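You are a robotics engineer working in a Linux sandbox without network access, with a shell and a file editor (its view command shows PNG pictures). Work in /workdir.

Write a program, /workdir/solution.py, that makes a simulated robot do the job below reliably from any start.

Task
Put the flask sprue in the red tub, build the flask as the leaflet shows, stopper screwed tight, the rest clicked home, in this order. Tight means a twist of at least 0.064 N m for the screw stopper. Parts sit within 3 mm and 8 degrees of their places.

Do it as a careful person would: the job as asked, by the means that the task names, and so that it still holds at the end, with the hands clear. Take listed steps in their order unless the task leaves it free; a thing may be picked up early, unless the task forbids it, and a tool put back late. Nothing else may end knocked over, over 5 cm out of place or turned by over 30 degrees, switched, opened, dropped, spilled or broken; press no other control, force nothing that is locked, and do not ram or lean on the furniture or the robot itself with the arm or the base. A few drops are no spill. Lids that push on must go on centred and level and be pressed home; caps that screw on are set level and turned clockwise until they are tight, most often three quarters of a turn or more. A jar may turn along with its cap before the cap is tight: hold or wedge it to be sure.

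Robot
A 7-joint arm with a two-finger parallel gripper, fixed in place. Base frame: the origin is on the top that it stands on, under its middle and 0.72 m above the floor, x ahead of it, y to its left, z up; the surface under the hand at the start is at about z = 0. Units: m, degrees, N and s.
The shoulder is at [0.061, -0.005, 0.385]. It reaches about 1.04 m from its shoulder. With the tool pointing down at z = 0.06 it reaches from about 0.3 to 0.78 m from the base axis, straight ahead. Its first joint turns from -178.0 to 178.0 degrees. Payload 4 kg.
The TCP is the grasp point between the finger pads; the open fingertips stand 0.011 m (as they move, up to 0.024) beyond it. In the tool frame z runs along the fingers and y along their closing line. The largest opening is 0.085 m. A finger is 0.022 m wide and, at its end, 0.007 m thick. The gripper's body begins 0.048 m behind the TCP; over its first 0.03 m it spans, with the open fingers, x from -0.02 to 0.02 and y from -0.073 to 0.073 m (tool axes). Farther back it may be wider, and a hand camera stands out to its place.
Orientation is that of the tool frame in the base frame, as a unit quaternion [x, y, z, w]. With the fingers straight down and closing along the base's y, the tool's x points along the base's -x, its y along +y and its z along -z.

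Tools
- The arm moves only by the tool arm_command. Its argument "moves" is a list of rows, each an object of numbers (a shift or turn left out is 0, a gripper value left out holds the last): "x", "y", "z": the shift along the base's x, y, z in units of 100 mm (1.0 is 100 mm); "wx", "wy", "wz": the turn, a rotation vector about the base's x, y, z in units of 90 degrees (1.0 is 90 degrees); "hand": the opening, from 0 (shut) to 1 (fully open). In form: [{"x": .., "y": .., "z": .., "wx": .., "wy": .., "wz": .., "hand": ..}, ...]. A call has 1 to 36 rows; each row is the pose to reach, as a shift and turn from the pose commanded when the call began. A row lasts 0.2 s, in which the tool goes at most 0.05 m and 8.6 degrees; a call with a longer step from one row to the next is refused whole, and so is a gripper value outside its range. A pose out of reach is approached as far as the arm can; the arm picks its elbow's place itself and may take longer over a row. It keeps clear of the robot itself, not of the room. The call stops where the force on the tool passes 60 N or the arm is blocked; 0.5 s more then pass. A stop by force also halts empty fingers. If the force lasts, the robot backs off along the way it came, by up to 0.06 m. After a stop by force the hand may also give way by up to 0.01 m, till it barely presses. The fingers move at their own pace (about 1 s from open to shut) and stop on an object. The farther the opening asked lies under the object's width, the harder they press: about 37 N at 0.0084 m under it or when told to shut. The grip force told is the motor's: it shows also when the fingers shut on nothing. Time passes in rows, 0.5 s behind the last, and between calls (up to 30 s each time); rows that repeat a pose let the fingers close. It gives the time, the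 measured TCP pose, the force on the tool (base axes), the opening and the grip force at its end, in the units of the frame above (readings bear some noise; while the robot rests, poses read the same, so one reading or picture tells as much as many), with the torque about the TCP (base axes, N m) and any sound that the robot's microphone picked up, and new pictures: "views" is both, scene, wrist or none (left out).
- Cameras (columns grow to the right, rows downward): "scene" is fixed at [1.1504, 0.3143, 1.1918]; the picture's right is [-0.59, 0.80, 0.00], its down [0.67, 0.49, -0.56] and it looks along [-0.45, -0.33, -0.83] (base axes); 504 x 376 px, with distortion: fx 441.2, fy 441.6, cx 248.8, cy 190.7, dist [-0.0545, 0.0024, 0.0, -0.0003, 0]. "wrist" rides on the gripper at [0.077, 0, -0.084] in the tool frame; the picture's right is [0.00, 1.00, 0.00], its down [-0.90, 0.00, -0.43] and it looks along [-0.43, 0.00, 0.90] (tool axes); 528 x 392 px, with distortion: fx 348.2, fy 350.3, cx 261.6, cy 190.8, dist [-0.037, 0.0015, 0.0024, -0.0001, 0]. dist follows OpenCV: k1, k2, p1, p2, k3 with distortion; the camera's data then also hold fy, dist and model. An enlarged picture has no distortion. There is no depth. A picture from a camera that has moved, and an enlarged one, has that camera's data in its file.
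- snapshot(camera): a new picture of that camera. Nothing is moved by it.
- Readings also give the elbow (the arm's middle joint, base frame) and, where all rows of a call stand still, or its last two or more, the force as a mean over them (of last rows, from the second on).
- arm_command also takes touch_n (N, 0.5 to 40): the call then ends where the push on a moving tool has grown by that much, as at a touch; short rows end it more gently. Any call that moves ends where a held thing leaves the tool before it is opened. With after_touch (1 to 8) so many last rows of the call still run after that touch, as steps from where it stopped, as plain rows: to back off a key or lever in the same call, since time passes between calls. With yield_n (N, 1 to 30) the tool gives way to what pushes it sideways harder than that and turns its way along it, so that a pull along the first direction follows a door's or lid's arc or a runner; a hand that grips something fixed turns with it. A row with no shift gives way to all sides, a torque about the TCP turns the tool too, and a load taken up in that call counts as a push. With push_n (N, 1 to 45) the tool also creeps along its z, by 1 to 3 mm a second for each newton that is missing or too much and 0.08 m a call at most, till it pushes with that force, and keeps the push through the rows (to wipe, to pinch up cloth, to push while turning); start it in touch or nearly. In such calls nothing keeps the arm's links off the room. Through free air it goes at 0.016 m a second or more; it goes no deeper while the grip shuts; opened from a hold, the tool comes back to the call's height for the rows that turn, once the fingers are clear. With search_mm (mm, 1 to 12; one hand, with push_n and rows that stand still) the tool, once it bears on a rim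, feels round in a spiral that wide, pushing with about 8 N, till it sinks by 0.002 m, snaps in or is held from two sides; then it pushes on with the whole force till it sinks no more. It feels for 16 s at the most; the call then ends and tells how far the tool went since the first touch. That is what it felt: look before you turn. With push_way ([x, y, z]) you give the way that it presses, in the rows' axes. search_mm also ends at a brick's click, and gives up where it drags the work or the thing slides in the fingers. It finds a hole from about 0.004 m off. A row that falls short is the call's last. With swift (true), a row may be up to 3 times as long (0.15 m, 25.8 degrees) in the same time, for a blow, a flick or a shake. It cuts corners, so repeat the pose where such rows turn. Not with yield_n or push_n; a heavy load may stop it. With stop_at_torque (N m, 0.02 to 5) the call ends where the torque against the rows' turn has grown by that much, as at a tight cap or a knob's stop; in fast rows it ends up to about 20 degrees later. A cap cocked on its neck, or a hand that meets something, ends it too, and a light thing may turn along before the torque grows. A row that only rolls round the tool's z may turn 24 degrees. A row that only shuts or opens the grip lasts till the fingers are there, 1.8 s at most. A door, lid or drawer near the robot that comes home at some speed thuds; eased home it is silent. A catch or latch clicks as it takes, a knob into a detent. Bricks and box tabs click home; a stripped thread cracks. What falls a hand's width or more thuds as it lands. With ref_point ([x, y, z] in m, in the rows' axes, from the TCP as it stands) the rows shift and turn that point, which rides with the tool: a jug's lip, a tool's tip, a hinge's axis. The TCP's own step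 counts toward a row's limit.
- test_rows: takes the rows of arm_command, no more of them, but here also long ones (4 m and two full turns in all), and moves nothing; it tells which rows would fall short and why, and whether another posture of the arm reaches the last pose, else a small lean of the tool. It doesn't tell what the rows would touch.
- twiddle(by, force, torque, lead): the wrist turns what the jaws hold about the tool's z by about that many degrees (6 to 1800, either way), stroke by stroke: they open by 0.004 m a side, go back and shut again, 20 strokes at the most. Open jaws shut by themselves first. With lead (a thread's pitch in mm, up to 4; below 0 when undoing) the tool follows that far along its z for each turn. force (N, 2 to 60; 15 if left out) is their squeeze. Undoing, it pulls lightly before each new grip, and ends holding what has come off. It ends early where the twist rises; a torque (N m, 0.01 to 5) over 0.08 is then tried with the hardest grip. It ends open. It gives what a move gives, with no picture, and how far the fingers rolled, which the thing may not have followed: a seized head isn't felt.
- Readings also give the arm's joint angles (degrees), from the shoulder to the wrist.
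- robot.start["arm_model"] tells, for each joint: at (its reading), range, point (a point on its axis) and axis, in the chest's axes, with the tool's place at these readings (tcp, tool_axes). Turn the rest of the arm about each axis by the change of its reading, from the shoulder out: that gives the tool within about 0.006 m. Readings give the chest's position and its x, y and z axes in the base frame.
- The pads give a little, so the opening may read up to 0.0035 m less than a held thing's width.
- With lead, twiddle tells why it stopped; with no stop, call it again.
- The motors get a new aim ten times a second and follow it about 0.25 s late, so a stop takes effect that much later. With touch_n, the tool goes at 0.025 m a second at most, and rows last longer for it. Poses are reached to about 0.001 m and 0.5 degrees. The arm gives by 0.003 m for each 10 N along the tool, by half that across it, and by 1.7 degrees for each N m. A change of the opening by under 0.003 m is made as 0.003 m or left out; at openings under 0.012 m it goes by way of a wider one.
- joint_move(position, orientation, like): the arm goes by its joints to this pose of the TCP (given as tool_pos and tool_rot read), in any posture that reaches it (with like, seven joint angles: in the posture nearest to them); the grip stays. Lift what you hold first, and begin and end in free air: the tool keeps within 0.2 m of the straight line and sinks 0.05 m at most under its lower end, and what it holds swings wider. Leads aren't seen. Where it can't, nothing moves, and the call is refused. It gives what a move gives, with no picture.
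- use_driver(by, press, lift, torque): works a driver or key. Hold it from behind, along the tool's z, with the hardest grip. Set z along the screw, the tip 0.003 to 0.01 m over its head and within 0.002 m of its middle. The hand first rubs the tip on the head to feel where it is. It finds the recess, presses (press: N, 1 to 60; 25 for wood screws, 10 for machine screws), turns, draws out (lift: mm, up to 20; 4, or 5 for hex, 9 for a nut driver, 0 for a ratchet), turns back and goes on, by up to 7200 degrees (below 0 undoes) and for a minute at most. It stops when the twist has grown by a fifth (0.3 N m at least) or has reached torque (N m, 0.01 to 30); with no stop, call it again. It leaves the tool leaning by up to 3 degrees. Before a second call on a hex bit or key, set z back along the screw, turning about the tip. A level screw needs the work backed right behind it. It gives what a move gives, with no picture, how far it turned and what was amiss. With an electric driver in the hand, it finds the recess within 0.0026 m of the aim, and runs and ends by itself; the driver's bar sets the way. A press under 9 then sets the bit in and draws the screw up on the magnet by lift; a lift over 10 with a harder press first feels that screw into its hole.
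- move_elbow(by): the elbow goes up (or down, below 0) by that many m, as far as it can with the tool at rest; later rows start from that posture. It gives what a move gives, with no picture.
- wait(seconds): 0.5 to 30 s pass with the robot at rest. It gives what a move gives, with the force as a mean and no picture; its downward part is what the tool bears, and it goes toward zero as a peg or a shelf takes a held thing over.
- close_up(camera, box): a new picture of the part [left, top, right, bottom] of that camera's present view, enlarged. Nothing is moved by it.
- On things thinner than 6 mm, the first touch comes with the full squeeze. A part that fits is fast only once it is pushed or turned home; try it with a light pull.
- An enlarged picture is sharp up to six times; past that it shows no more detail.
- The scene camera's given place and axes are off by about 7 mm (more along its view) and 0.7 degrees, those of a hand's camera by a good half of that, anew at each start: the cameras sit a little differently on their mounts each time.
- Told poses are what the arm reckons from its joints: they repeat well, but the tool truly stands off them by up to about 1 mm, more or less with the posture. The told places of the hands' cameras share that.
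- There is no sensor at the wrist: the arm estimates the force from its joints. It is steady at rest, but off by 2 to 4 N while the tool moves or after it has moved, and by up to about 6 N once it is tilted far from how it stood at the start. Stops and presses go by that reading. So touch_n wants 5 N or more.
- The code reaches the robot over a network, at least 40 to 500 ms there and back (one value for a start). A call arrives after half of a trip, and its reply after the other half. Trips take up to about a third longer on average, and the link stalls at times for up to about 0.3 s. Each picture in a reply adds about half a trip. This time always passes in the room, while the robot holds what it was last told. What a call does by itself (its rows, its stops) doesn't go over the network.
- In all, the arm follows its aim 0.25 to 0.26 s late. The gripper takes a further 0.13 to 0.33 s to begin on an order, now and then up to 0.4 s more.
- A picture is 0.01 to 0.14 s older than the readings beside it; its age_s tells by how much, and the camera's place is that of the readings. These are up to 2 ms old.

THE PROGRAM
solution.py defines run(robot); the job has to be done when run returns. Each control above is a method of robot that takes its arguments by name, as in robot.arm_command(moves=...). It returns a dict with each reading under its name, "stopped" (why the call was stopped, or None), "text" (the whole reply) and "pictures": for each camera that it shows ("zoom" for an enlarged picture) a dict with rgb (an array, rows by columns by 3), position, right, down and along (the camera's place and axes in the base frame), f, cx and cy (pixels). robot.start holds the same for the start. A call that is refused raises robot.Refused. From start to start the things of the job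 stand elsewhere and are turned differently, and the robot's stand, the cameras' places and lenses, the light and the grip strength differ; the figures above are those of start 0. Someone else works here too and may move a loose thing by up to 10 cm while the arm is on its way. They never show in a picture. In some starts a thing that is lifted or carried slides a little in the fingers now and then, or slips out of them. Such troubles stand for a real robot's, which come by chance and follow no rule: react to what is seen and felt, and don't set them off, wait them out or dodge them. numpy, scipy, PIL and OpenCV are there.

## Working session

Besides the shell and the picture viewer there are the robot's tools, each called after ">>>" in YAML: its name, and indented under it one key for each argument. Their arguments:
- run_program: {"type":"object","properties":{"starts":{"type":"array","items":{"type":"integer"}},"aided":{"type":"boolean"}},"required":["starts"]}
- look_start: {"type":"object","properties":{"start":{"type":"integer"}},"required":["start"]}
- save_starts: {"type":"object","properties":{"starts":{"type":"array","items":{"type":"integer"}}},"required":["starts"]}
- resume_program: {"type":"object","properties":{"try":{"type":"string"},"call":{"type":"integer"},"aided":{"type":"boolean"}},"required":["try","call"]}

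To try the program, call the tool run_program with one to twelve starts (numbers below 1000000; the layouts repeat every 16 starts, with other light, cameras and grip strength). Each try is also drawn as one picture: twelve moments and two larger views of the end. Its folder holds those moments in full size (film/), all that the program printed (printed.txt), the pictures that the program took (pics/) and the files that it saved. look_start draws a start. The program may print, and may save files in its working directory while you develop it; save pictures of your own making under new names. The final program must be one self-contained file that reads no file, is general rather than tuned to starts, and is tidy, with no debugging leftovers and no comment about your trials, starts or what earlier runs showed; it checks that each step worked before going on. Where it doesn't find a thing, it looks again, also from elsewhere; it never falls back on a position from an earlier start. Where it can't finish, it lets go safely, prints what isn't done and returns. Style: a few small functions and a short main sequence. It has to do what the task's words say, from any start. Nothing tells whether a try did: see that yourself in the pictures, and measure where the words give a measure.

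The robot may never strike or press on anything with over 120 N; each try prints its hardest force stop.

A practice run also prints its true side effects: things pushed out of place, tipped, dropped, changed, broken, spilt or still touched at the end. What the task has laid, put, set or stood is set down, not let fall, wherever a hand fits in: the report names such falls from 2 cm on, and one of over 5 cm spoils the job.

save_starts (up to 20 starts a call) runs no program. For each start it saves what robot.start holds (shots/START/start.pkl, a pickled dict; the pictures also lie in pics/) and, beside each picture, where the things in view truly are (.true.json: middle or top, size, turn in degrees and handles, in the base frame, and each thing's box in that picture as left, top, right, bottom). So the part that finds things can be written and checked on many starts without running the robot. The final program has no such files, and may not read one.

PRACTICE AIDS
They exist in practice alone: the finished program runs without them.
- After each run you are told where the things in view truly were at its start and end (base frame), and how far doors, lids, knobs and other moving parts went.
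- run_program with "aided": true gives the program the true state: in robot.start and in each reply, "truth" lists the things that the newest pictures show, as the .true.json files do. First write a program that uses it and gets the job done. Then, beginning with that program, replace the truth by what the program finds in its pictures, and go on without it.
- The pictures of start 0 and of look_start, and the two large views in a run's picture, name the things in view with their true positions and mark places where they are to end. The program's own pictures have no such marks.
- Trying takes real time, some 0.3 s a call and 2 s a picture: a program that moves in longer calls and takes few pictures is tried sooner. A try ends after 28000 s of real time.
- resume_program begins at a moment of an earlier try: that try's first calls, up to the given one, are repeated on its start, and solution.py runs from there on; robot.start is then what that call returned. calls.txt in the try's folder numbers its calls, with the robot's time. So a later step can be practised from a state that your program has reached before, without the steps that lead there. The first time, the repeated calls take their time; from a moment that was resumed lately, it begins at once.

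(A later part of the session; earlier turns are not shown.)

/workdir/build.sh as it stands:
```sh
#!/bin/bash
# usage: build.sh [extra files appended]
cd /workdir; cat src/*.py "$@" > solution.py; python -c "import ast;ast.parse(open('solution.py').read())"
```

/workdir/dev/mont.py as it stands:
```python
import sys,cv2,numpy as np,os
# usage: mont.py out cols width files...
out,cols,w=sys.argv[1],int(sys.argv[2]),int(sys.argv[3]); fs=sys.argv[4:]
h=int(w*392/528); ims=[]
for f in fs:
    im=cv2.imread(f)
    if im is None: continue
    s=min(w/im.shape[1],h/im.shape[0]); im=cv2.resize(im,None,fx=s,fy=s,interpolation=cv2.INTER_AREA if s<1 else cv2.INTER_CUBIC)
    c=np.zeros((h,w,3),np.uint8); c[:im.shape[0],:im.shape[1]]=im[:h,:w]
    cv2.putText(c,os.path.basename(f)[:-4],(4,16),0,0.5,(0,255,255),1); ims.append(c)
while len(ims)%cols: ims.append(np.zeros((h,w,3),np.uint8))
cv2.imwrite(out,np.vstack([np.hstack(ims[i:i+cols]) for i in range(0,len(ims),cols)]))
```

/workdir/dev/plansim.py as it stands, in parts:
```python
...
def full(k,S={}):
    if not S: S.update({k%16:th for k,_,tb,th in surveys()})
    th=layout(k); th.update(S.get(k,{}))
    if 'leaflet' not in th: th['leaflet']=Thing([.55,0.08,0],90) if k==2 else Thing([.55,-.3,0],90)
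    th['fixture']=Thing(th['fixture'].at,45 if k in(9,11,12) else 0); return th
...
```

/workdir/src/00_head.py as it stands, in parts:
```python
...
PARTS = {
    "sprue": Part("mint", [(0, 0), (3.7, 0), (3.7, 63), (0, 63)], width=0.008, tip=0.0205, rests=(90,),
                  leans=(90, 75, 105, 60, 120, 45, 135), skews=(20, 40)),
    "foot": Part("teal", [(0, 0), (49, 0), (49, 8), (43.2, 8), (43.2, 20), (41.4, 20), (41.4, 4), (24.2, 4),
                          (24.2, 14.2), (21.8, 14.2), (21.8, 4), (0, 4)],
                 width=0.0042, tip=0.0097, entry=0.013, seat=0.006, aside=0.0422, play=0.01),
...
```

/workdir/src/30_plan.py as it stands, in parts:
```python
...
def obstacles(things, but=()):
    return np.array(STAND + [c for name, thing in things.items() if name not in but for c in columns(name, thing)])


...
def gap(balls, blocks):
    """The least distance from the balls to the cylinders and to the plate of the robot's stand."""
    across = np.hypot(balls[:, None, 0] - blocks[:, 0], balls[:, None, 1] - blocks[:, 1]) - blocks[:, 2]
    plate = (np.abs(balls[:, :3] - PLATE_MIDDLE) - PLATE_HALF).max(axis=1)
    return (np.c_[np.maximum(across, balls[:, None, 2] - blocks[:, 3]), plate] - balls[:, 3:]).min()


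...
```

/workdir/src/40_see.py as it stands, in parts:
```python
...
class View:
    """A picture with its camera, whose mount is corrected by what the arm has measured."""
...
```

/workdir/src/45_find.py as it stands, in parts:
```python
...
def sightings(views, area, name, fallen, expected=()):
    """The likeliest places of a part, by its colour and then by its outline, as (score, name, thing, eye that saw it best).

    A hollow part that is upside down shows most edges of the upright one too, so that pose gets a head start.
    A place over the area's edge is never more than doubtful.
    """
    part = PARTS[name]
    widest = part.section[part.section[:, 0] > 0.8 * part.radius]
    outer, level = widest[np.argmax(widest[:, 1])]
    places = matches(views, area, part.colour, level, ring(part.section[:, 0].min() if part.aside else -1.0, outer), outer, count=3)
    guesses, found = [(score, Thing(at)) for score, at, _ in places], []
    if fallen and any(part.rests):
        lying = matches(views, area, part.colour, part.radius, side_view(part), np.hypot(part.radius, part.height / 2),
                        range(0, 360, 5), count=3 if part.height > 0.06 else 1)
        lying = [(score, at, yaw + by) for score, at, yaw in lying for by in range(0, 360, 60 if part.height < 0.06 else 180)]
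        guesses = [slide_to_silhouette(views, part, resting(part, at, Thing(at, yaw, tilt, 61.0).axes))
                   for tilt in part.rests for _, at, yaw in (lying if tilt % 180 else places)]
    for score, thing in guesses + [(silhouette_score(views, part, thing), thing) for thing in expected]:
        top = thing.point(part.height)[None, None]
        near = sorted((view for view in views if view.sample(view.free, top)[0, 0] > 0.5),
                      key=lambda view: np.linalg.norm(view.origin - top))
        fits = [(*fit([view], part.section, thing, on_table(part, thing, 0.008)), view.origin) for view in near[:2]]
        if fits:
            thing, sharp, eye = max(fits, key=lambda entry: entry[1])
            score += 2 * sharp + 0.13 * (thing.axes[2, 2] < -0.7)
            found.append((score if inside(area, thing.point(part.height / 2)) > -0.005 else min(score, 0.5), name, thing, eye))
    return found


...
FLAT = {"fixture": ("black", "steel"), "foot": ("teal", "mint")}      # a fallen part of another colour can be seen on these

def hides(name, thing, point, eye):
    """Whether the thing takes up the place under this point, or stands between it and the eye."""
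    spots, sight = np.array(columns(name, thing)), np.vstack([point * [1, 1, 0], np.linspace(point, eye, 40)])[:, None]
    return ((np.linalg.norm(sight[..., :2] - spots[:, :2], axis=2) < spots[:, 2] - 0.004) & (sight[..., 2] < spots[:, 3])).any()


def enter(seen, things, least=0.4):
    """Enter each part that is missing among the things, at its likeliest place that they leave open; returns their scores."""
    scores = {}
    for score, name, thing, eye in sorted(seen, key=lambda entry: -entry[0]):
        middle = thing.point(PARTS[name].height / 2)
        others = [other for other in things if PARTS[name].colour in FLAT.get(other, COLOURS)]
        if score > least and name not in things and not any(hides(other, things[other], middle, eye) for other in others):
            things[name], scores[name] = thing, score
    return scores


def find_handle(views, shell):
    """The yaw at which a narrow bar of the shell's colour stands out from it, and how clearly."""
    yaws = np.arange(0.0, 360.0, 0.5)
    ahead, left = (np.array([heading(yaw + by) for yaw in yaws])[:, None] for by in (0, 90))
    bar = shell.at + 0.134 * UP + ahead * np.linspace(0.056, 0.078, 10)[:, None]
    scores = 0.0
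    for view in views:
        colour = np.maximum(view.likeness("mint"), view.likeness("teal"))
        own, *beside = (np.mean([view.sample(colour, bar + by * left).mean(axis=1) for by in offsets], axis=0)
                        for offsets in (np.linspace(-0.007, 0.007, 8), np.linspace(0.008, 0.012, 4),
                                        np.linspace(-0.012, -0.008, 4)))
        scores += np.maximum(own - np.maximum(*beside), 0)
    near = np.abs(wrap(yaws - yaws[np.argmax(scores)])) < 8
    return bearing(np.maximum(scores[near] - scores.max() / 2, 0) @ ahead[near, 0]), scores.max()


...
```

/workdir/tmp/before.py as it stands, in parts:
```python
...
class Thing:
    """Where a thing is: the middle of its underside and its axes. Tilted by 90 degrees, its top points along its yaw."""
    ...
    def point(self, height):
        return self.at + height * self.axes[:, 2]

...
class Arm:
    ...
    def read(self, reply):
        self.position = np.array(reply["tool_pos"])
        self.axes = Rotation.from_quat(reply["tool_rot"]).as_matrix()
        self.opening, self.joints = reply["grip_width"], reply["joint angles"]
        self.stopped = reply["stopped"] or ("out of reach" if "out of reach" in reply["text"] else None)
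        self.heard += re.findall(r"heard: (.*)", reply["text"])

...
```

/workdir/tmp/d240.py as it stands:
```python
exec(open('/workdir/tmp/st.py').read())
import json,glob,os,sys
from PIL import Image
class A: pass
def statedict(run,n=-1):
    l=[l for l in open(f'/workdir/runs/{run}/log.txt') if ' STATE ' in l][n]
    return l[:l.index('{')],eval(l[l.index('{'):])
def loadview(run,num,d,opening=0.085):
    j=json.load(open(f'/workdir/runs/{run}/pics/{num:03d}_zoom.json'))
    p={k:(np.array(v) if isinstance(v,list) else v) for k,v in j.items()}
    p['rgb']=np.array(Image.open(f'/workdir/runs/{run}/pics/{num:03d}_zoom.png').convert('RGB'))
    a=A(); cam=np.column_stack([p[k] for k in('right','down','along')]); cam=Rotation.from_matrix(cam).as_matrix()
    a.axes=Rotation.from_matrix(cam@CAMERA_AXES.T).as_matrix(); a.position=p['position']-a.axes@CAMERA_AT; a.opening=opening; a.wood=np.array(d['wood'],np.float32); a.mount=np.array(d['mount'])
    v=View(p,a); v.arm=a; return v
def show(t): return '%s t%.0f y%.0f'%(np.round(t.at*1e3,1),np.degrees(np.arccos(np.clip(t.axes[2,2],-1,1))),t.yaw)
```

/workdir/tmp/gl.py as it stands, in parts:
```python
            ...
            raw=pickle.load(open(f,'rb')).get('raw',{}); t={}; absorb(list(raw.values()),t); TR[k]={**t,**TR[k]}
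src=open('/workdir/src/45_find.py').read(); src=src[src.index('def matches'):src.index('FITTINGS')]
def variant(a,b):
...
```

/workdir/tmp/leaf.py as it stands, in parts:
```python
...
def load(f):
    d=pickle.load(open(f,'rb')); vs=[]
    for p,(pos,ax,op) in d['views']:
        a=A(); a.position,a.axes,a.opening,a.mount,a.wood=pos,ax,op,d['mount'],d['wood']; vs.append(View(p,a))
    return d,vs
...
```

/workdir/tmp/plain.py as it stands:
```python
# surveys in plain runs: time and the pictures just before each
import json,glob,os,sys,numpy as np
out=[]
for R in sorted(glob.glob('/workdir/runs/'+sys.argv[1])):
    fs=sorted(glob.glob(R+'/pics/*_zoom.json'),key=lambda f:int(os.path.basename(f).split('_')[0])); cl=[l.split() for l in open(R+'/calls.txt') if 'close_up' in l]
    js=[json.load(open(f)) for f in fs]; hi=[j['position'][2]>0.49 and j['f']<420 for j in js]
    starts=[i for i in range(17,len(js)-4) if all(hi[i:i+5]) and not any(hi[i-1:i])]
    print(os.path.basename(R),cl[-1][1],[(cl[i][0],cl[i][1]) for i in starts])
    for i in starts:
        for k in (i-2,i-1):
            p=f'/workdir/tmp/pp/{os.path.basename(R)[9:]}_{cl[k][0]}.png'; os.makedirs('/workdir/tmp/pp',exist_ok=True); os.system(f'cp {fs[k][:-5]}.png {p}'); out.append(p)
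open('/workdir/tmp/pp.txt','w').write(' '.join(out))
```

```bash
cd /workdir && python3 - <<'EOF'
s=open('src/45_find.py').read()
a=s.index("def hides("); b=s.index("def find_handle")
open('tmp/old_enter.py','w').write(s[a:b].replace('def enter(','def old_enter('))
s=s[:a]+'''def enter(seen, things, least=0.4):
    """Enter each missing part among the things, at its likeliest place that is neither taken nor hidden; returns their scores."""
    scores = {}
    for score, name, thing, eye in sorted(seen, key=lambda entry: -entry[0]):
        if score > least and name not in things:
            middle = thing.point(PARTS[name].height / 2)
            sight = np.c_[np.vstack([middle * [1, 1, 0], np.linspace(middle, eye, 40)]), np.full(41, -0.004)]
            if gap(sight, obstacles(things, but=[other for other in FLAT if PARTS[name].colour not in FLAT[other]])) > 0:
                things[name], scores[name] = thing, score
    return scores


'''+s[b:]
s=s.replace("min(score, 0.5), name","min(score, 0.41), name")
open('src/45_find.py','w').write(s)
EOF
cat > tmp/reg.py <<'EOF'
exec(open('/workdir/tmp/d240.py').read()); exec(open('/workdir/tmp/old_enter.py').read())
import pickle,time
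fs=[f for f in sorted(glob.glob('runs/07[36]_start*/parts*.pkl')) if os.path.getsize(f)>3e6]
print(len(fs))
t0=time.time()
for f in fs[int(sys.argv[1])::2]:
    if time.time()-t0>330: break
    d=pickle.load(open(f,'rb')); vs=[]
    for p,(pos,ax,op) in d['views']:
        a=A(); a.position,a.axes,a.opening,a.mount,a.wood=pos,ax,op,d['mount'],d['wood']; vs.append(View(p,a))
    seen=[s for n in d['names'] for s in sightings(vs,d['table'],n,n in d['fallen'])]
    r=[]
    for e in (old_enter,enter):
        th={n:Thing(a,axes=x) for n,(a,x) in d['things'].items() if n not in d['names']}; sc=e(seen,th); r.append((th,sc))
    diff=[n for n in d['names'] if r[0][0].get(n) is not r[1][0].get(n)]
    wrong=[(n,round(r[1][1].get(n,0),2)) for n in d['names'] if n in d['raw'] and (n not in r[1][0] or np.hypot(*(r[1][0][n].point(PARTS[n].height/2)-d['raw'][n]['centre'])[:2])>0.035)]
    print(f[5:],'diff',diff,'wrong',wrong,'capped',[n for n,s in r[1][1].items() if s==0.41],flush=True)
EOF
(python3 tmp/reg.py 0 > tmp/r0.txt 2>&1 & python3 tmp/reg.py 1 > tmp/r1.txt 2>&1; wait); cat tmp/r0.txt tmp/r1.txt
```

```text
35
073_start136/parts1.pkl diff [] wrong [] capped []
073_start137/parts8.pkl diff [] wrong [] capped []
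073_start139/parts1.pkl diff [] wrong [('liner', np.float64(0.52)), ('strainer', 0)] capped []
073_start140/parts1.pkl diff [] wrong [('gasket', 0)] capped []
073_start140/parts14.pkl diff [] wrong [('gasket', 0)] capped []
073_start141/parts1.pkl diff [] wrong [('liner', np.float64(0.43))] capped []
073_start142/parts6.pkl diff [] wrong [('inner cup', 0)] capped []
073_start144/parts1.pkl diff [] wrong [] capped []
073_start144/parts17.pkl diff [] wrong [('shell', 0)] capped []
073_start144/parts19.pkl diff [] wrong [('shell', 0), ('inner cup', 0)] capped []
073_start145/parts1.pkl diff [] wrong [] capped []
073_start147/parts1.pkl diff [] wrong [('cushion', 0)] capped []
076_start162/parts1.pkl diff [] wrong [] capped []
076_start165/parts1.pkl diff [] wrong [] capped []
076_start171/parts1.pkl diff [] wrong [] capped []
076_start174/parts1.pkl diff [] wrong [] capped []
076_start188/parts1.pkl diff [] wrong [] capped []
35
073_start137/parts1.pkl diff [] wrong [('stopper', 0)] capped []
073_start138/parts1.pkl diff [] wrong [('liner', np.float64(0.53)), ('strainer', 0)] capped []
073_start139/parts5.pkl diff [] wrong [] capped []
073_start140/parts11.pkl diff [] wrong [('gasket', 0)] capped []
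073_start140/parts6.pkl diff [] wrong [('gasket', 0)] capped []
073_start142/parts1.pkl diff [] wrong [] capped []
073_start143/parts1.pkl diff [] wrong [('gasket', 0)] capped []
073_start144/parts10.pkl diff [] wrong [('inner cup', 0)] capped []
073_start144/parts18.pkl diff [] wrong [('shell', 0), ('inner cup', 0)] capped []
073_start144/parts20.pkl diff [] wrong [('shell', 0)] capped []
073_start146/parts1.pkl diff [] wrong [] capped []
076_start156/parts1.pkl diff [] wrong [] capped []
076_start163/parts1.pkl diff [] wrong [] capped []
076_start169/parts1.pkl diff [] wrong [] capped []
076_start172/parts1.pkl diff [] wrong [] capped []
076_start181/parts1.pkl diff [] wrong [] capped []
076_start204/parts1.pkl diff [] wrong [] capped []
```

```bash
cd /workdir && for s in 140 143 147 137 139; do echo == $s; grep -E "found#.* (10|14|18) views|next:|TROUBLE" runs/073_start$s/log.txt | cut -c1-260 | head -9; done
```

```text
== 140
 76  109    found#1 10 views; foot(282.0 604.4 0.0)y0s0.68 shell(216.1 261.9 48.0)y61t90.0s1.20
152  278 !! TROUBLE in locate : the foot is not where it was w13.5 sq0
202  342    found#6 10 views; shell(297.6 311.5 0.0)y61s0.88
340  593 !! TROUBLE in pick_up : the collar is not held w7.5 sq22
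387  653    found#11 10 views; shell(297.9 311.4 0.0)y61s0.88
404  704 !! TROUBLE in pick_up : the collar is not held w7.5 sq8
451  763    found#14 10 views; shell(299.0 309.4 0.0)y61s0.86
== 143
 73  105    found#1 10 views; shell(497.2 -218.8 48.0)y151t90.0s1.21 spring(612.7 54.7 0.0)y0s1.21
== 147
 75  115    found#1 10 views; shell(316.4 228.4 0.0)y61s0.88
== 137
 83  121    found#1 10 views; strainer(410.5 -438.6 0.0)y0s0.63 shell(57.5 -365.8 48.0)y-14t90.0s1.12 gasket(263.2 -394.8 0.0)y0s0.57
169  302 !! TROUBLE in locate : the foot is not where it was w14.0 sq0
220  371    found#8 10 views; strainer(410.6 -438.6 0.0)y0s0.65 shell(144.8 -415.7 0.0)y61s0.85
== 139
 80  125    found#1 10 views; foot(545.3 -501.7 0.0)y0s0.94 liner(245.1 -652.8 0.0)y0s0.52 strainer MISSING shell(160.0 -424.4 0.0)y61s0.85 spring(412.8 -393.0 0.0)y0s1.32 inner cup(416.1 -479.6 0.0)y0s1.29
 84  161 !! TROUBLE in look_for : the liner is not where it was w85.1 sq0
 84  161    next: liner(-154.0 -494.9 0.0)y0s0.50
 89  167 !! TROUBLE in look_for : the liner is not where it was w85.1 sq0
106  192    found#5 14 views; liner(677.5 -591.3 0.0)y0s1.03 shell(160.0 -424.4 0.0)y61s0.84 spring(412.8 -393.0 0.0)y0s1.29 inner cup(416.1 -479.6 0.0)y0s1.20
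```

```bash
cd /workdir && ./build.sh && python3 tmp/unused.py; cp solution.py tmp/solution_085.py; rm -rf tmp/src_085; cp -r src tmp/src_085; diff tmp/solution_077.py solution.py
```

```text
unused def run
145 functions; longest [(22, 'outline'), (22, 'travel'), (23, 'calibrate'), (24, 'matches'), (24, 'pick_up'), (27, 'pry_sprue'), (27, 'sightings'), (32, 'columns')]
longest lines [130, 130, 131, 131, 131, 131, 131, 131, 131, 132, 132, 132] 10
[] [] []
835a836
>     A place over the area's edge is never more than doubtful.
855c856,857
<             found.append((score + 2 * sharp + 0.13 * (thing.axes[2, 2] < -0.7), name, thing, eye))
---
>             score += 2 * sharp + 0.13 * (thing.axes[2, 2] < -0.7)
>             found.append((score if inside(area, thing.point(part.height / 2)) > -0.005 else min(score, 0.41), name, thing, eye))
867,872d868
< def hides(name, thing, point, eye):
<     """Whether the thing takes up the place under this point, or stands between it and the eye."""
<     spots, sight = np.array(columns(name, thing)), np.vstack([point * [1, 1, 0], np.linspace(point, eye, 40)])[:, None]
<     return ((np.linalg.norm(sight[..., :2] - spots[:, :2], axis=2) < spots[:, 2] - 0.004) & (sight[..., 2] < spots[:, 3])).any()
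< 
< 
874c870
<     """Enter each part that is missing among the things, at its likeliest place that they leave open; returns their scores."""
---
>     """Enter each missing part among the things, at its likeliest place that is neither taken nor hidden; returns their scores."""
877,880c873,877
<         middle = thing.point(PARTS[name].height / 2)
<         others = [other for other in things if PARTS[name].colour in FLAT.get(other, COLOURS)]
<         if score > least and name not in things and not any(hides(other, things[other], middle, eye) for other in others):
<             things[name], scores[name] = thing, score
---
>         if score > least and name not in things:
>             middle = thing.point(PARTS[name].height / 2)
>             sight = np.c_[np.vstack([middle * [1, 1, 0], np.linspace(middle, eye, 40)]), np.full(41, -0.004)]
>             if gap(sight, obstacles(things, but=[other for other in FLAT if PARTS[name].colour not in FLAT[other]])) > 0:
>                 things[name], scores[name] = thing, score
1001c998
<             things.update(find_fittings(views, bench.table, ["tub", "leaflet"]))
---
>             things.update(find_fittings(views, bench.table, ["tub"] if bench.surveyed else ["tub", "leaflet"]))
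1252a1250,1259
> def lift_sprue(arm, shell):
>     """Lift the gripped sprue, but set it down again if the shell comes along; true if it came free."""
>     part = PARTS["shell"]
>     arm.rise(0.015, step=0.005)
>     view = arm.look(shell.point(part.tip), 0.14)
>     stayed, came = (fit([view], part.section, Thing(shell.at + by * UP), on_table(part, shell, 0.006))[1] for by in (0.0, 0.015))
>     arm.rise(0.015 if stayed > came else -0.015, step=0.003)
>     return stayed > came
> 
> 
1273c1280
<         if bench.sprue == "fast":
---
>         if bench.sprue == "fast" and not arm.has_heard("pop"):
1275c1282,1283
<             bench.sprue = "loose" if arm.has_heard("pop") else "fast"
---
>     hold = Thing(shell.point(0.1845)).seen_from(arm.position, arm.axes)
>     bench.sprue = "loose" if lift_sprue(arm, shell) else "fast"
1277,1279c1285,1286
<         raise Trouble("the sprue did not come loose")
<     arm.holding, arm.hold = "sprue", Thing(shell.point(0.1845)).seen_from(arm.position, arm.axes)
<     arm.rise(0.03, step=0.005)
---
>         raise Trouble("the sprue did not come free")
>     arm.holding, arm.hold = "sprue", hold
```

>>> run_program:
  starts: [242,243,244,245,246,247,248,249,250,251,252,253]
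  aided: false

```text
start 242: the program ran to its end; ended at 1428 s after 809 calls; force stops 0; side effects: none; picture: runs/085_start242/film.png
truly, at the start (base frame, m): flask sprue middle [0.402, 0.233, 0.048], turned 86.0 degrees; red tub top [0.086, 0.329, 0.004], turned -155.0 degrees; flask foot middle [0.696, 0.41, 0.01], turned -130.0 degrees; liner cushion middle [0.855, 0.263, 0.01], turned 67.0 degrees; steel liner middle [0.685, 0.201, 0.085], turned 163.0 degrees; rubber collar middle [0.85, 0.395, 0.005], turned -7.0 degrees; tea strainer middle [0.545, 0.429, 0.019], turned 93.0 degrees; inner cup middle [0.466, 0.382, 0.015], turned -161.0 degrees; small flask shell middle [0.285, 0.256, 0.04], turned 86.0 degrees; neck gasket middle [0.208, 0.433, 0.004], turned -173.0 degrees; screw stopper middle [0.231, 0.36, 0.013], turned -25.0 degrees; pouring button middle [0.479, 0.474, 0.008], turned 164.0 degrees; flask cup middle [0.37, 0.36, 0.026], turned -97.0 degrees; leaflet middle [0.53, 0.016, 0.133], turned 180.0 degrees
truly, at the end (base frame, m): flask sprue middle [0.085, 0.327, 0.036], turned 88.0 degrees; red tub top [0.086, 0.329, 0.004], turned -155.0 degrees; flask foot middle [0.501, 0.26, 0.016], turned -72.0 degrees; small flask shell middle [0.483, 0.261, 0.112], turned 179.0 degrees; flask cup middle [0.501, 0.261, 0.22], turned -111.0 degrees; leaflet middle [0.53, 0.016, 0.133], turned 180.0 degrees

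start 243: the program ran to its end; ended at 1327 s after 750 calls; force stops 0; side effects: none; picture: runs/085_start243/film.png
truly, at the start (base frame, m): flask sprue middle [0.315, 0.23, 0.216], turned 165.0 degrees; flask foot middle [0.889, 0.233, 0.01], turned -28.0 degrees; liner cushion middle [0.612, 0.166, 0.01], turned -38.0 degrees; steel liner middle [0.665, 0.277, 0.085], turned 26.0 degrees; rubber collar middle [0.761, 0.139, 0.005], turned 116.0 degrees; tea strainer middle [0.752, 0.385, 0.019], turned -53.0 degrees; inner cup middle [0.425, 0.472, 0.015], turned 139.0 degrees; small flask shell middle [0.298, 0.234, 0.098], turned 165.0 degrees; neck gasket middle [0.2, 0.507, 0.004], turned 56.0 degrees; screw stopper middle [0.091, 0.483, 0.013], turned 146.0 degrees; pouring button middle [0.41, 0.163, 0.008], turned -16.0 degrees; flask cup middle [0.269, 0.387, 0.026], turned 94.0 degrees; leaflet middle [0.453, 0.011, 0.133], turned -178.0 degrees
truly, at the end (base frame, m): flask sprue middle [0.121, 0.327, 0.036], turned -105.0 degrees; flask foot middle [0.501, 0.26, 0.016], turned -32.0 degrees; small flask shell middle [0.483, 0.26, 0.112], turned 178.0 degrees; flask cup middle [0.501, 0.26, 0.22], turned 64.0 degrees; leaflet middle [0.453, 0.011, 0.133], turned -178.0 degrees

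start 244: the program ran to its end; ended at 1502 s after 795 calls; force stops 0; side effects: none; picture: runs/085_start244/film.png
truly, at the start (base frame, m): flask sprue middle [0.587, -0.184, 0.048], turned 83.0 degrees; red tub top [0.212, -0.25, 0.004], turned 163.0 degrees; flask foot middle [0.733, 0.021, 0.01], turned -83.0 degrees; liner cushion middle [0.574, 0.036, 0.01], turned 175.0 degrees; steel liner middle [0.834, -0.166, 0.085], turned -107.0 degrees; rubber collar middle [0.938, 0.003, 0.005], turned -118.0 degrees; tea strainer middle [0.721, -0.154, 0.019], turned -46.0 degrees; stopper spring middle [0.323, -0.16, 0.01], turned 94.0 degrees; inner cup middle [0.337, -0.089, 0.015], turned 167.0 degrees; small flask shell middle [0.472, -0.154, 0.04], turned 83.0 degrees; neck gasket middle [0.351, -0.002, 0.004], turned 174.0 degrees; screw stopper middle [0.449, -0.005, 0.013], turned 155.0 degrees; pouring button middle [0.267, -0.127, 0.008], turned 62.0 degrees; flask cup middle [0.162, -0.096, 0.026], turned -33.0 degrees; leaflet middle [0.533, -0.407, 0.133], turned -180.0 degrees; red tub middle [0.212, -0.25, 0.023], turned 163.0 degrees
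truly, at the end (base frame, m): flask sprue middle [0.211, -0.251, 0.036], turned -64.0 degrees; red tub top [0.212, -0.25, 0.004], turned 163.0 degrees; flask foot middle [0.6, -0.141, 0.016], turned -97.0 degrees; small flask shell middle [0.583, -0.14, 0.112], turned 179.0 degrees; flask cup middle [0.6, -0.141, 0.219], turned -63.0 degrees; leaflet middle [0.533, -0.407, 0.133], turned -180.0 degrees

start 245: the program ran to its end; ended at 1634 s after 788 calls; force stops 0; side effects: none; picture: runs/085_start245/film.png
truly, at the start (base frame, m): flask sprue middle [0.438, -0.198, 0.048], turned -20.0 degrees; red tub top [0.717, -0.096, 0.004], turned -178.0 degrees; flask foot middle [0.196, -0.291, 0.01], turned 131.0 degrees; liner cushion middle [0.086, -0.156, 0.01], turned -134.0 degrees; steel liner middle [0.202, -0.044, 0.085], turned -32.0 degrees; rubber collar middle [0.014, -0.242, 0.005], turned -103.0 degrees; tea strainer middle [0.055, -0.327, 0.019], turned -20.0 degrees; stopper spring middle [0.379, -0.321, 0.01], turned 143.0 degrees; inner cup middle [0.534, -0.252, 0.015], turned -26.0 degrees; small flask shell middle [0.494, -0.093, 0.04], turned -20.0 degrees; neck gasket middle [0.312, -0.291, 0.004], turned 29.0 degrees; screw stopper middle [0.745, -0.271, 0.013], turned 119.0 degrees; pouring button middle [0.592, -0.053, 0.008], turned 19.0 degrees; flask cup middle [0.629, -0.298, 0.026], turned 113.0 degrees; leaflet middle [0.389, 0.15, 0.133], turned 3.0 degrees
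truly, at the end (base frame, m): flask sprue middle [0.716, -0.095, 0.036], turned -124.0 degrees; red tub top [0.718, -0.096, 0.004], turned -178.0 degrees; flask foot middle [0.351, -0.11, 0.016], turned 174.0 degrees; small flask shell middle [0.368, -0.11, 0.112], turned 0.0 degrees; flask cup middle [0.35, -0.111, 0.22], turned 129.0 degrees; leaflet middle [0.389, 0.15, 0.133], turned 3.0 degrees

start 246: the program ran to its end; ended at 1548 s after 807 calls; force stops 0; side effects: none; picture: runs/085_start246/film.png
truly, at the start (base frame, m): flask sprue middle [0.415, -0.195, 0.216], turned 153.0 degrees; red tub top [0.221, -0.203, 0.004], turned -159.0 degrees; flask foot middle [0.795, 0.014, 0.01], turned -160.0 degrees; liner cushion middle [0.743, -0.242, 0.01], turned -44.0 degrees; steel liner middle [0.753, -0.136, 0.085], turned 143.0 degrees; rubber collar middle [0.982, -0.031, 0.005], turned -163.0 degrees; tea strainer middle [0.998, -0.171, 0.019], turned -11.0 degrees; stopper spring middle [0.555, -0.231, 0.01], turned -26.0 degrees; inner cup middle [0.44, 0.005, 0.015], turned 80.0 degrees; small flask shell middle [0.4, -0.187, 0.098], turned 153.0 degrees; neck gasket middle [0.556, 0.017, 0.004], turned -48.0 degrees; screw stopper middle [0.304, -0.042, 0.013], turned 43.0 degrees; pouring button middle [0.496, -0.056, 0.008], turned 176.0 degrees; flask cup middle [0.207, -0.056, 0.026], turned -8.0 degrees; leaflet middle [0.65, -0.406, 0.133], turned -175.0 degrees
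truly, at the end (base frame, m): flask sprue middle [0.22, -0.203, 0.036], turned 123.0 degrees; red tub top [0.221, -0.203, 0.004], turned -159.0 degrees; flask foot middle [0.6, -0.139, 0.016], turned -69.0 degrees; small flask shell middle [0.582, -0.14, 0.112], turned -180.0 degrees; flask cup middle [0.6, -0.139, 0.22], turned -84.0 degrees; leaflet middle [0.65, -0.406, 0.133], turned -175.0 degrees

start 247: the program ran to its end; ended at 1628 s after 858 calls; force stops 0; side effects: none; picture: runs/085_start247/film.png
truly, at the start (base frame, m): flask sprue middle [0.364, -0.095, 0.048], turned -152.0 degrees; flask foot middle [0.777, 0.014, 0.01], turned -40.0 degrees; liner cushion middle [0.566, 0.047, 0.01], turned 14.0 degrees; steel liner middle [0.82, -0.117, 0.085], turned -8.0 degrees; rubber collar middle [0.988, -0.089, 0.005], turned -29.0 degrees; tea strainer middle [0.895, 0.029, 0.019], turned -36.0 degrees; stopper spring middle [0.572, -0.01, 0.01], turned 64.0 degrees; inner cup middle [0.464, 0.074, 0.015], turned 106.0 degrees; small flask shell middle [0.406, -0.207, 0.04], turned -152.0 degrees; neck gasket middle [0.719, -0.221, 0.004], turned 163.0 degrees; screw stopper middle [0.492, -0.031, 0.013], turned 161.0 degrees; pouring button middle [0.426, -0.015, 0.008], turned 140.0 degrees; flask cup middle [0.237, -0.039, 0.026], turned -95.0 degrees
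truly, at the end (base frame, m): flask sprue middle [0.209, -0.209, 0.036], turned -62.0 degrees; red tub top [0.211, -0.209, 0.004], turned -175.0 degrees; flask foot middle [0.601, -0.141, 0.016], turned 37.0 degrees; small flask shell middle [0.583, -0.141, 0.112], turned -180.0 degrees; flask cup middle [0.601, -0.141, 0.22], turned -96.0 degrees; leaflet middle [0.636, -0.403, 0.133], turned -179.0 degrees

start 248: the program ran to its end; ended at 1507 s after 876 calls; force stops 0; side effects: none; picture: runs/085_start248/film.png
truly, at the start (base frame, m): flask sprue middle [0.372, -0.015, 0.048], turned 173.0 degrees; red tub top [0.21, -0.207, 0.004], turned 170.0 degrees; flask foot middle [0.675, 0.005, 0.01], turned -110.0 degrees; liner cushion middle [0.919, 0.033, 0.01], turned 76.0 degrees; steel liner middle [0.824, -0.239, 0.085], turned 97.0 degrees; rubber collar middle [0.716, -0.149, 0.005], turned 172.0 degrees; tea strainer middle [0.871, -0.069, 0.019], turned -48.0 degrees; stopper spring middle [0.524, -0.245, 0.01], turned 150.0 degrees; inner cup middle [0.465, 0.045, 0.015], turned -166.0 degrees; small flask shell middle [0.342, -0.131, 0.04], turned 173.0 degrees; neck gasket middle [0.325, 0.021, 0.004], turned 134.0 degrees; screw stopper middle [0.492, -0.143, 0.013], turned 103.0 degrees; pouring button middle [0.576, 0.012, 0.008], turned -115.0 degrees; flask cup middle [0.213, 0.018, 0.026], turned -19.0 degrees; leaflet middle [0.469, -0.402, 0.133], turned 175.0 degrees; red tub middle [0.21, -0.207, 0.023], turned 170.0 degrees
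truly, at the end (base frame, m): flask sprue middle [0.21, -0.206, 0.036], turned -30.0 degrees; red tub top [0.21, -0.207, 0.004], turned 170.0 degrees; flask foot middle [0.601, -0.139, 0.016], turned -139.0 degrees; small flask shell middle [0.583, -0.139, 0.112], turned 179.0 degrees; flask cup middle [0.601, -0.139, 0.22], turned -24.0 degrees; leaflet middle [0.469, -0.402, 0.133], turned 175.0 degrees

start 249: the program ran to its end; ended at 1611 s after 920 calls; force stops 0; side effects: none; picture: runs/085_start249/film.png
truly, at the start (base frame, m): flask sprue middle [0.267, -0.417, 0.048], turned 77.0 degrees; red tub top [0.014, -0.283, 0.004], turned -149.0 degrees; flask foot middle [0.559, -0.534, 0.01], turned 159.0 degrees; liner cushion middle [0.631, -0.686, 0.01], turned -135.0 degrees; steel liner middle [0.371, -0.676, 0.085], turned -137.0 degrees; rubber collar middle [0.454, -0.738, 0.005], turned -61.0 degrees; tea strainer middle [0.411, -0.439, 0.019], turned 94.0 degrees; stopper spring middle [0.353, -0.401, 0.01], turned 93.0 degrees; inner cup middle [0.418, -0.576, 0.015], turned 86.0 degrees; small flask shell middle [0.155, -0.374, 0.04], turned 77.0 degrees; neck gasket middle [0.263, -0.396, 0.004], turned -37.0 degrees; screw stopper middle [0.242, -0.613, 0.013], turned 10.0 degrees; pouring button middle [0.349, -0.271, 0.008], turned 108.0 degrees; flask cup middle [0.236, -0.232, 0.026], turned -67.0 degrees
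truly, at the end (base frame, m): flask sprue middle [0.015, -0.282, 0.036], turned -94.0 degrees; red tub top [0.014, -0.283, 0.004], turned -149.0 degrees; flask foot middle [0.325, -0.524, 0.016], turned 142.0 degrees; small flask shell middle [0.312, -0.511, 0.112], turned 135.0 degrees; flask cup middle [0.325, -0.524, 0.22], turned -67.0 degrees; leaflet middle [0.109, -0.694, 0.133], turned 136.0 degrees

start 250: the program ran to its end; ended at 1426 s after 809 calls; force stops 0; side effects: none; picture: runs/085_start250/film.png
truly, at the start (base frame, m): flask sprue middle [0.407, -0.303, 0.048], turned 4.0 degrees; red tub top [0.193, -0.206, 0.004], turned 178.0 degrees; flask foot middle [0.727, -0.02, 0.01], turned -180.0 degrees; liner cushion middle [0.915, 0.039, 0.01], turned 62.0 degrees; steel liner middle [0.88, -0.06, 0.085], turned 129.0 degrees; rubber collar middle [0.858, -0.185, 0.005], turned -46.0 degrees; tea strainer middle [0.739, -0.234, 0.019], turned 109.0 degrees; stopper spring middle [0.551, 0.065, 0.01], turned 125.0 degrees; inner cup middle [0.35, -0.026, 0.015], turned -180.0 degrees; small flask shell middle [0.414, -0.183, 0.04], turned 4.0 degrees; neck gasket middle [0.51, -0.224, 0.004], turned 7.0 degrees; screw stopper middle [0.538, -0.02, 0.013], turned 114.0 degrees; pouring button middle [0.32, 0.063, 0.008], turned 114.0 degrees; flask cup middle [0.227, -0.024, 0.026], turned -44.0 degrees; leaflet middle [0.673, -0.38, 0.133], turned 179.0 degrees; red tub middle [0.193, -0.206, 0.023], turned 178.0 degrees
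truly, at the end (base frame, m): flask sprue middle [0.191, -0.205, 0.036], turned -61.0 degrees; red tub top [0.193, -0.206, 0.004], turned 178.0 degrees; flask foot middle [0.6, -0.141, 0.016], turned -179.0 degrees; small flask shell middle [0.582, -0.141, 0.112], turned -180.0 degrees; flask cup middle [0.6, -0.141, 0.22], turned -13.0 degrees; leaflet middle [0.673, -0.38, 0.133], turned 179.0 degrees

start 251: the program ran to its end; ended at 1659 s after 943 calls; force stops 0; side effects: none; picture: runs/085_start251/film.png
truly, at the start (base frame, m): flask sprue middle [0.159, -0.425, 0.216], turned 114.0 degrees; red tub top [0.054, -0.229, 0.004], turned 149.0 degrees; flask foot middle [0.546, -0.505, 0.01], turned -62.0 degrees; liner cushion middle [0.277, -0.454, 0.01], turned -21.0 degrees; steel liner middle [0.679, -0.594, 0.085], turned -150.0 degrees; rubber collar middle [0.446, -0.637, 0.005], turned -5.0 degrees; tea strainer middle [0.553, -0.703, 0.019], turned -128.0 degrees; inner cup middle [0.414, -0.482, 0.015], turned -59.0 degrees; small flask shell middle [0.151, -0.409, 0.098], turned 114.0 degrees; neck gasket middle [0.347, -0.375, 0.004], turned 51.0 degrees; screw stopper middle [0.234, -0.596, 0.013], turned -97.0 degrees; pouring button middle [0.37, -0.316, 0.008], turned -95.0 degrees; flask cup middle [0.274, -0.259, 0.026], turned -85.0 degrees; leaflet middle [0.056, -0.629, 0.133], turned 137.0 degrees
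truly, at the end (base frame, m): flask sprue middle [0.052, -0.226, 0.036], turned 84.0 degrees; red tub top [0.054, -0.229, 0.004], turned 149.0 degrees; flask foot middle [0.326, -0.524, 0.016], turned -78.0 degrees; small flask shell middle [0.314, -0.511, 0.112], turned 134.0 degrees; flask cup middle [0.326, -0.524, 0.22], turned -100.0 degrees; leaflet middle [0.056, -0.629, 0.133], turned 137.0 degrees

start 252: the program ran to its end; ended at 1706 s after 781 calls; force stops 0; side effects: none; picture: runs/085_start252/film.png
truly, at the start (base frame, m): flask sprue middle [0.322, 0.45, 0.048], turned 151.0 degrees; red tub top [0.126, 0.234, 0.004], turned 139.0 degrees; flask foot middle [0.281, 0.606, 0.01], turned -128.0 degrees; liner cushion middle [0.494, 0.514, 0.01], turned -51.0 degrees; steel liner middle [0.455, 0.631, 0.085], turned 34.0 degrees; rubber collar middle [0.495, 0.77, 0.005], turned -33.0 degrees; tea strainer middle [0.538, 0.565, 0.019], turned -99.0 degrees; stopper spring middle [0.315, 0.522, 0.01], turned -107.0 degrees; inner cup middle [0.176, 0.437, 0.015], turned -130.0 degrees; small flask shell middle [0.251, 0.354, 0.04], turned 151.0 degrees; neck gasket middle [0.407, 0.363, 0.004], turned -76.0 degrees; screw stopper middle [0.241, 0.491, 0.013], turned -64.0 degrees; pouring button middle [0.1, 0.476, 0.008], turned 39.0 degrees; flask cup middle [0.037, 0.343, 0.026], turned -155.0 degrees; red tub middle [0.126, 0.234, 0.023], turned 139.0 degrees
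truly, at the end (base frame, m): flask sprue middle [0.139, 0.248, 0.036], turned 56.0 degrees; red tub top [0.126, 0.234, 0.004], turned 139.0 degrees; flask foot middle [0.383, 0.467, 0.016], turned -147.0 degrees; small flask shell middle [0.369, 0.455, 0.112], turned -139.0 degrees; flask cup middle [0.383, 0.467, 0.22], turned 175.0 degrees; leaflet middle [0.582, 0.311, 0.133], turned -130.0 degrees

start 253: the program ran to its end; ended at 2425 s after 1191 calls; force stops 0; side effects: none; picture: runs/085_start253/film.png
truly, at the start (base frame, m): flask sprue middle [0.402, -0.177, 0.216], turned 165.0 degrees; flask foot middle [0.594, 0.056, 0.01], turned 74.0 degrees; liner cushion middle [0.466, -0.024, 0.01], turned 95.0 degrees; steel liner middle [0.905, -0.34, 0.085], turned 174.0 degrees; rubber collar middle [0.771, -0.139, 0.005], turned -66.0 degrees; tea strainer middle [0.943, -0.014, 0.019], turned 125.0 degrees; inner cup middle [0.303, 0.047, 0.015], turned -159.0 degrees; small flask shell middle [0.385, -0.173, 0.098], turned 165.0 degrees; neck gasket middle [0.524, -0.219, 0.004], turned 52.0 degrees; screw stopper middle [0.691, -0.058, 0.013], turned -33.0 degrees; pouring button middle [0.545, -0.057, 0.008], turned -121.0 degrees; flask cup middle [0.362, -0.041, 0.026], turned -175.0 degrees
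truly, at the end (base frame, m): flask sprue middle [0.23, -0.192, 0.036], turned 132.0 degrees; red tub top [0.231, -0.195, 0.004], turned 180.0 degrees; flask foot middle [0.606, -0.14, 0.02], turned 59.0 degrees; tea strainer middle [0.591, -0.139, 0.184], turned 113.0 degrees; inner cup middle [0.303, 0.047, 0.015], turned -159.0 degrees; small flask shell middle [0.58, -0.14, 0.114], turned -179.0 degrees; neck gasket middle [0.589, -0.14, 0.207], turned 70.0 degrees; screw stopper middle [0.691, -0.058, 0.013], turned -33.0 degrees; pouring button middle [0.545, -0.057, 0.008], turned -121.0 degrees; flask cup middle [0.362, -0.041, 0.026], turned -175.0 degrees; leaflet middle [0.588, -0.375, 0.133], turned -178.0 degrees
Not finished: the gasket is not on the flask. Not built in: gasket, stopper, spring, button, inner cup, cup.
```

```bash
cd /workdir; python3 tmp/plain.py '085_*'; python3 - <<'EOF'
import json,glob,os,numpy as np
R='/workdir/runs/085_start253'
fs=sorted(glob.glob(R+'/pics/*_zoom.json'),key=lambda f:int(os.path.basename(f).split('_')[0])); cl=[l.split() for l in open(R+'/calls.txt') if 'close_up' in l]
for f,c in zip(fs,cl):
    j=json.load(open(f))
    if 560<float(c[1])<1300 and not (j['position'][2]>0.49 and j['f']<420): print(os.path.basename(f)[:3],c[0],c[1],np.round(j['position'],3),round(j['f']),end=' | ')
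EOF
```

```text
085_start242 1426.0 [('346', '563.0')]
085_start243 1325.3 [('301', '494.8')]
085_start244 1500.0 []
085_start245 1632.1 []
085_start246 1545.9 []
085_start247 1626.4 [('686', '1329.2')]
085_start248 1505.9 [('286', '467.0')]
085_start249 1609.0 [('105', '171.2'), ('401', '658.9')]
085_start250 1424.6 []
085_start251 1657.8 [('357', '609.3'), ('498', '847.6')]
085_start252 1704.2 []
085_start253 2420.9 [('127', '247.6'), ('414', '792.2'), ('586', '1135.9'), ('639', '1224.5'), ('725', '1414.9'), ('877', '1751.6'), ('1037', '2094.1')]
335 292 562.2 [ 0.903 -0.337  0.297] 443 | 353 309 594.5 [0.696 0.016 0.424] 336 | 354 310 596.8 [0.696 0.016 0.424] 594 | 357 313 602.4 [0.698 0.014 0.304] 546 | 361 317 607.8 [0.699 0.016 0.264] 421 | 369 324 617.4 [ 0.675 -0.158  0.304] 465 | 378 333 634.5 [ 0.581 -0.213  0.328] 557 | 385 339 649.6 [ 0.62  -0.066  0.327] 553 | 390 344 661.5 [ 0.828 -0.195  0.151] 695 | 394 348 666.8 [ 0.828 -0.195  0.111] 536 | 402 356 680.2 [ 0.669 -0.179  0.31 ] 609 | 420 373 710.8 [ 0.581 -0.212  0.323] 718 | 427 379 726.0 [ 0.619 -0.064  0.322] 715 | 431 383 735.8 [ 0.939 -0.012  0.202] 867 | 435 387 741.0 [ 0.94  -0.013  0.162] 669 | 452 403 770.7 [0.787 0.031 0.292] 336 | 453 404 773.5 [0.787 0.031 0.292] 1234 | 456 407 779.6 [0.788 0.032 0.171] 835 | 513 462 883.7 [0.712 0.028 0.292] 336 | 514 463 886.5 [0.712 0.028 0.292] 1242 | 518 466 892.5 [0.712 0.026 0.17 ] 835 | 522 470 897.7 [0.713 0.025 0.13 ] 644 | 529 477 908.1 [ 0.676 -0.157  0.331] 743 | 545 493 939.5 [ 0.582 -0.213  0.333] 879 | 552 499 954.6 [ 0.621 -0.064  0.333] 883 | 556 503 961.0 [ 0.442 -0.107  0.329] 367 | 562 509 976.7 [ 0.372 -0.244  0.33 ] 367 | 566 513 983.5 [ 0.421 -0.248  0.334] 465 | 570 517 988.9 [ 0.422 -0.25   0.292] 356 | 590 536 1029.6 [ 0.584 -0.212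  0.342] 470 | 596 541 1044.1 [ 0.62  -0.063  0.343] 471 | 601 546 1056.0 [ 0.583 -0.271  0.149] 773 | 605 550 1061.3 [ 0.582 -0.271  0.111] 601 | 612 557 1074.4 [ 0.672 -0.174  0.328] 690 | 630 574 1108.5 [ 0.582 -0.214  0.342] 816 | 636 580 1124.2 [ 0.62  -0.064  0.341] 812 | 691 634 1217.0 [ 0.613 -0.095  0.271] 336 | 692 635 1217.8 [ 0.613 -0.095  0.272] 1463 | 
```

View /workdir/runs/085_start253/film.png

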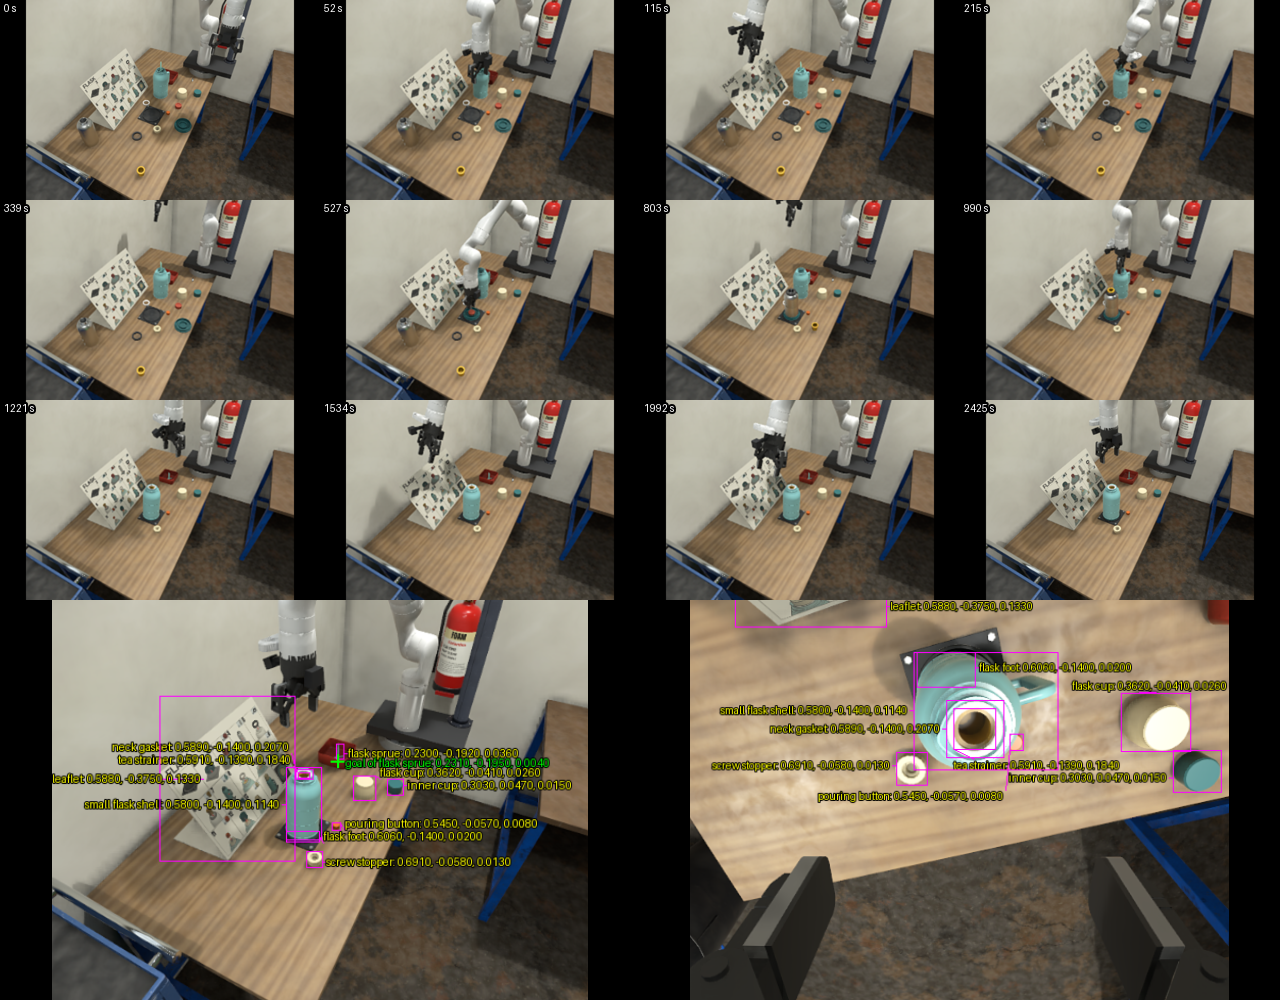

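```bash
cd /workdir && R=runs/085_start253 && python3 dev/mont.py tmp/m.png 4 380 $R/pics/596_zoom.png $R/pics/612_zoom.png $R/pics/630_zoom.png $R/pics/636_zoom.png; sed -n '517,574p' $R/calls.txt | awk '{printf "%s:%s:%s ", $1,$2,substr($4,1,5)}'; grep -v STATE runs/078_start240/log.txt | awk '/add_part gasket/{p=1} /screw_stopper/{p=0} p' | cut -c1-200
```

```text
517:988.9:close 518:990.3:arm_c 519:992.5:arm_c 520:994.2:arm_c 521:996.3:arm_c 522:999.1:joint 523:1000.3:arm_c 524:1000.7:close 525:1002.5:arm_c 526:1003.5:arm_c 527:1011.6:arm_c 528:1015.3:arm_c 529:1017.8:arm_c 530:1019.7:arm_c 531:1021.4:arm_c 532:1023.1:arm_c 533:1024.4:arm_c 534:1027.7:joint 535:1029.2:arm_c 536:1029.6:close 537:1031.1:arm_c 538:1036.7:joint 539:1042.3:joint 540:1043.8:arm_c 541:1044.1:close 542:1046.2:arm_c 543:1049.6:joint 544:1053.0:joint 545:1055.6:arm_c 546:1056.0:close 547:1057.4:arm_c 548:1058.5:arm_c 549:1060.9:arm_c 550:1061.3:close 551:1062.7:arm_c 552:1064.3:arm_c 553:1066.0:arm_c 554:1069.3:arm_c 555:1071.6:joint 556:1074.0:arm_c 557:1074.4:close 558:1075.9:arm_c 559:1077.0:arm_c 560:1078.8:arm_c 561:1080.3:arm_c 562:1081.9:arm_c 563:1083.2:arm_c 564:1084.4:joint 565:1085.8:arm_c 566:1087.4:arm_c 567:1091.4:arm_c 568:1094.6:arm_c 569:1096.5:arm_c 570:1098.6:arm_c 571:1099.9:arm_c 572:1105.5:joint 573:1108.2:arm_c 574:1108.5:close 512  845 add_part gasket
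512  845 pick_up gasket 15 0
516  854       fit#45 gasket moved (-0.8 -0.4 0.0) sharp 0.47
516  854    locate gasket (431.5 73.4 0.0)y0 -> (430.6 73.1 0.0)y0 |   TRUE(431.0 73.0 0.0) y-121.0 t0
520  858       fit#46 gasket moved (0.9 0.3 0.0) sharp 0.42
520  858    locate gasket (430.6 73.1 0.0)y0 -> (431.5 73.4 0.0)y0 |   TRUE(431.0 73.0 0.0) y-121.0 t0
527  868       fit#47 gasket moved (-0.4 0.3 -0.4) sharp 0.33
527  868       fit#48 gasket moved (0.0 0.1 0.3) sharp 0.33
527  868    measure_hold -> None |  (600.7 -139.6 217.1)y-30 w9.1 sq25 TRUE(600.0 -140.0 218.0) y-151.0 t0
530  871    set_on gasket (600.2 -139.8 207.7)y-30 -> None |  (600.3 -140.3 207.1)y-30 w9.1 sq26 TRUE(600.0 -141.0 208.0) y-151.0 t0
531  872    ~SLIDE gasket arm_command by(tool) (-0.5 2.8 5.8) by(base) (-1.1 -2.5 -5.9) tilt 0 0 z205 w17.5 sq0
532  874    let_go -> None | (600.3 -140.3 207.1)y-30  TRUE(600.0 -140.0 200.0) y-151.0 t0
537  882       arm  (600.7 -140.5 232.2) F [1.4, 1.0, 2.2] w21.3 touch
538  884       arm {'push_n': 30.0} (601.7 -140.6 231.1) F [-6.1, 2.8, 30.9] w22.0 heard: snap
540  886    press gasket -> None |   TRUE(600.0 -140.0 199.0) y-151.0 t0
549  907       fit#49 gasket moved (0.1 0.1 -0.8) sharp 0.33
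549  907    measure_part gasket -> -0.0007833 | (600.4 -140.2 198.2)y-30  TRUE(600.0 -140.0 199.0) y-151.0 t0
```

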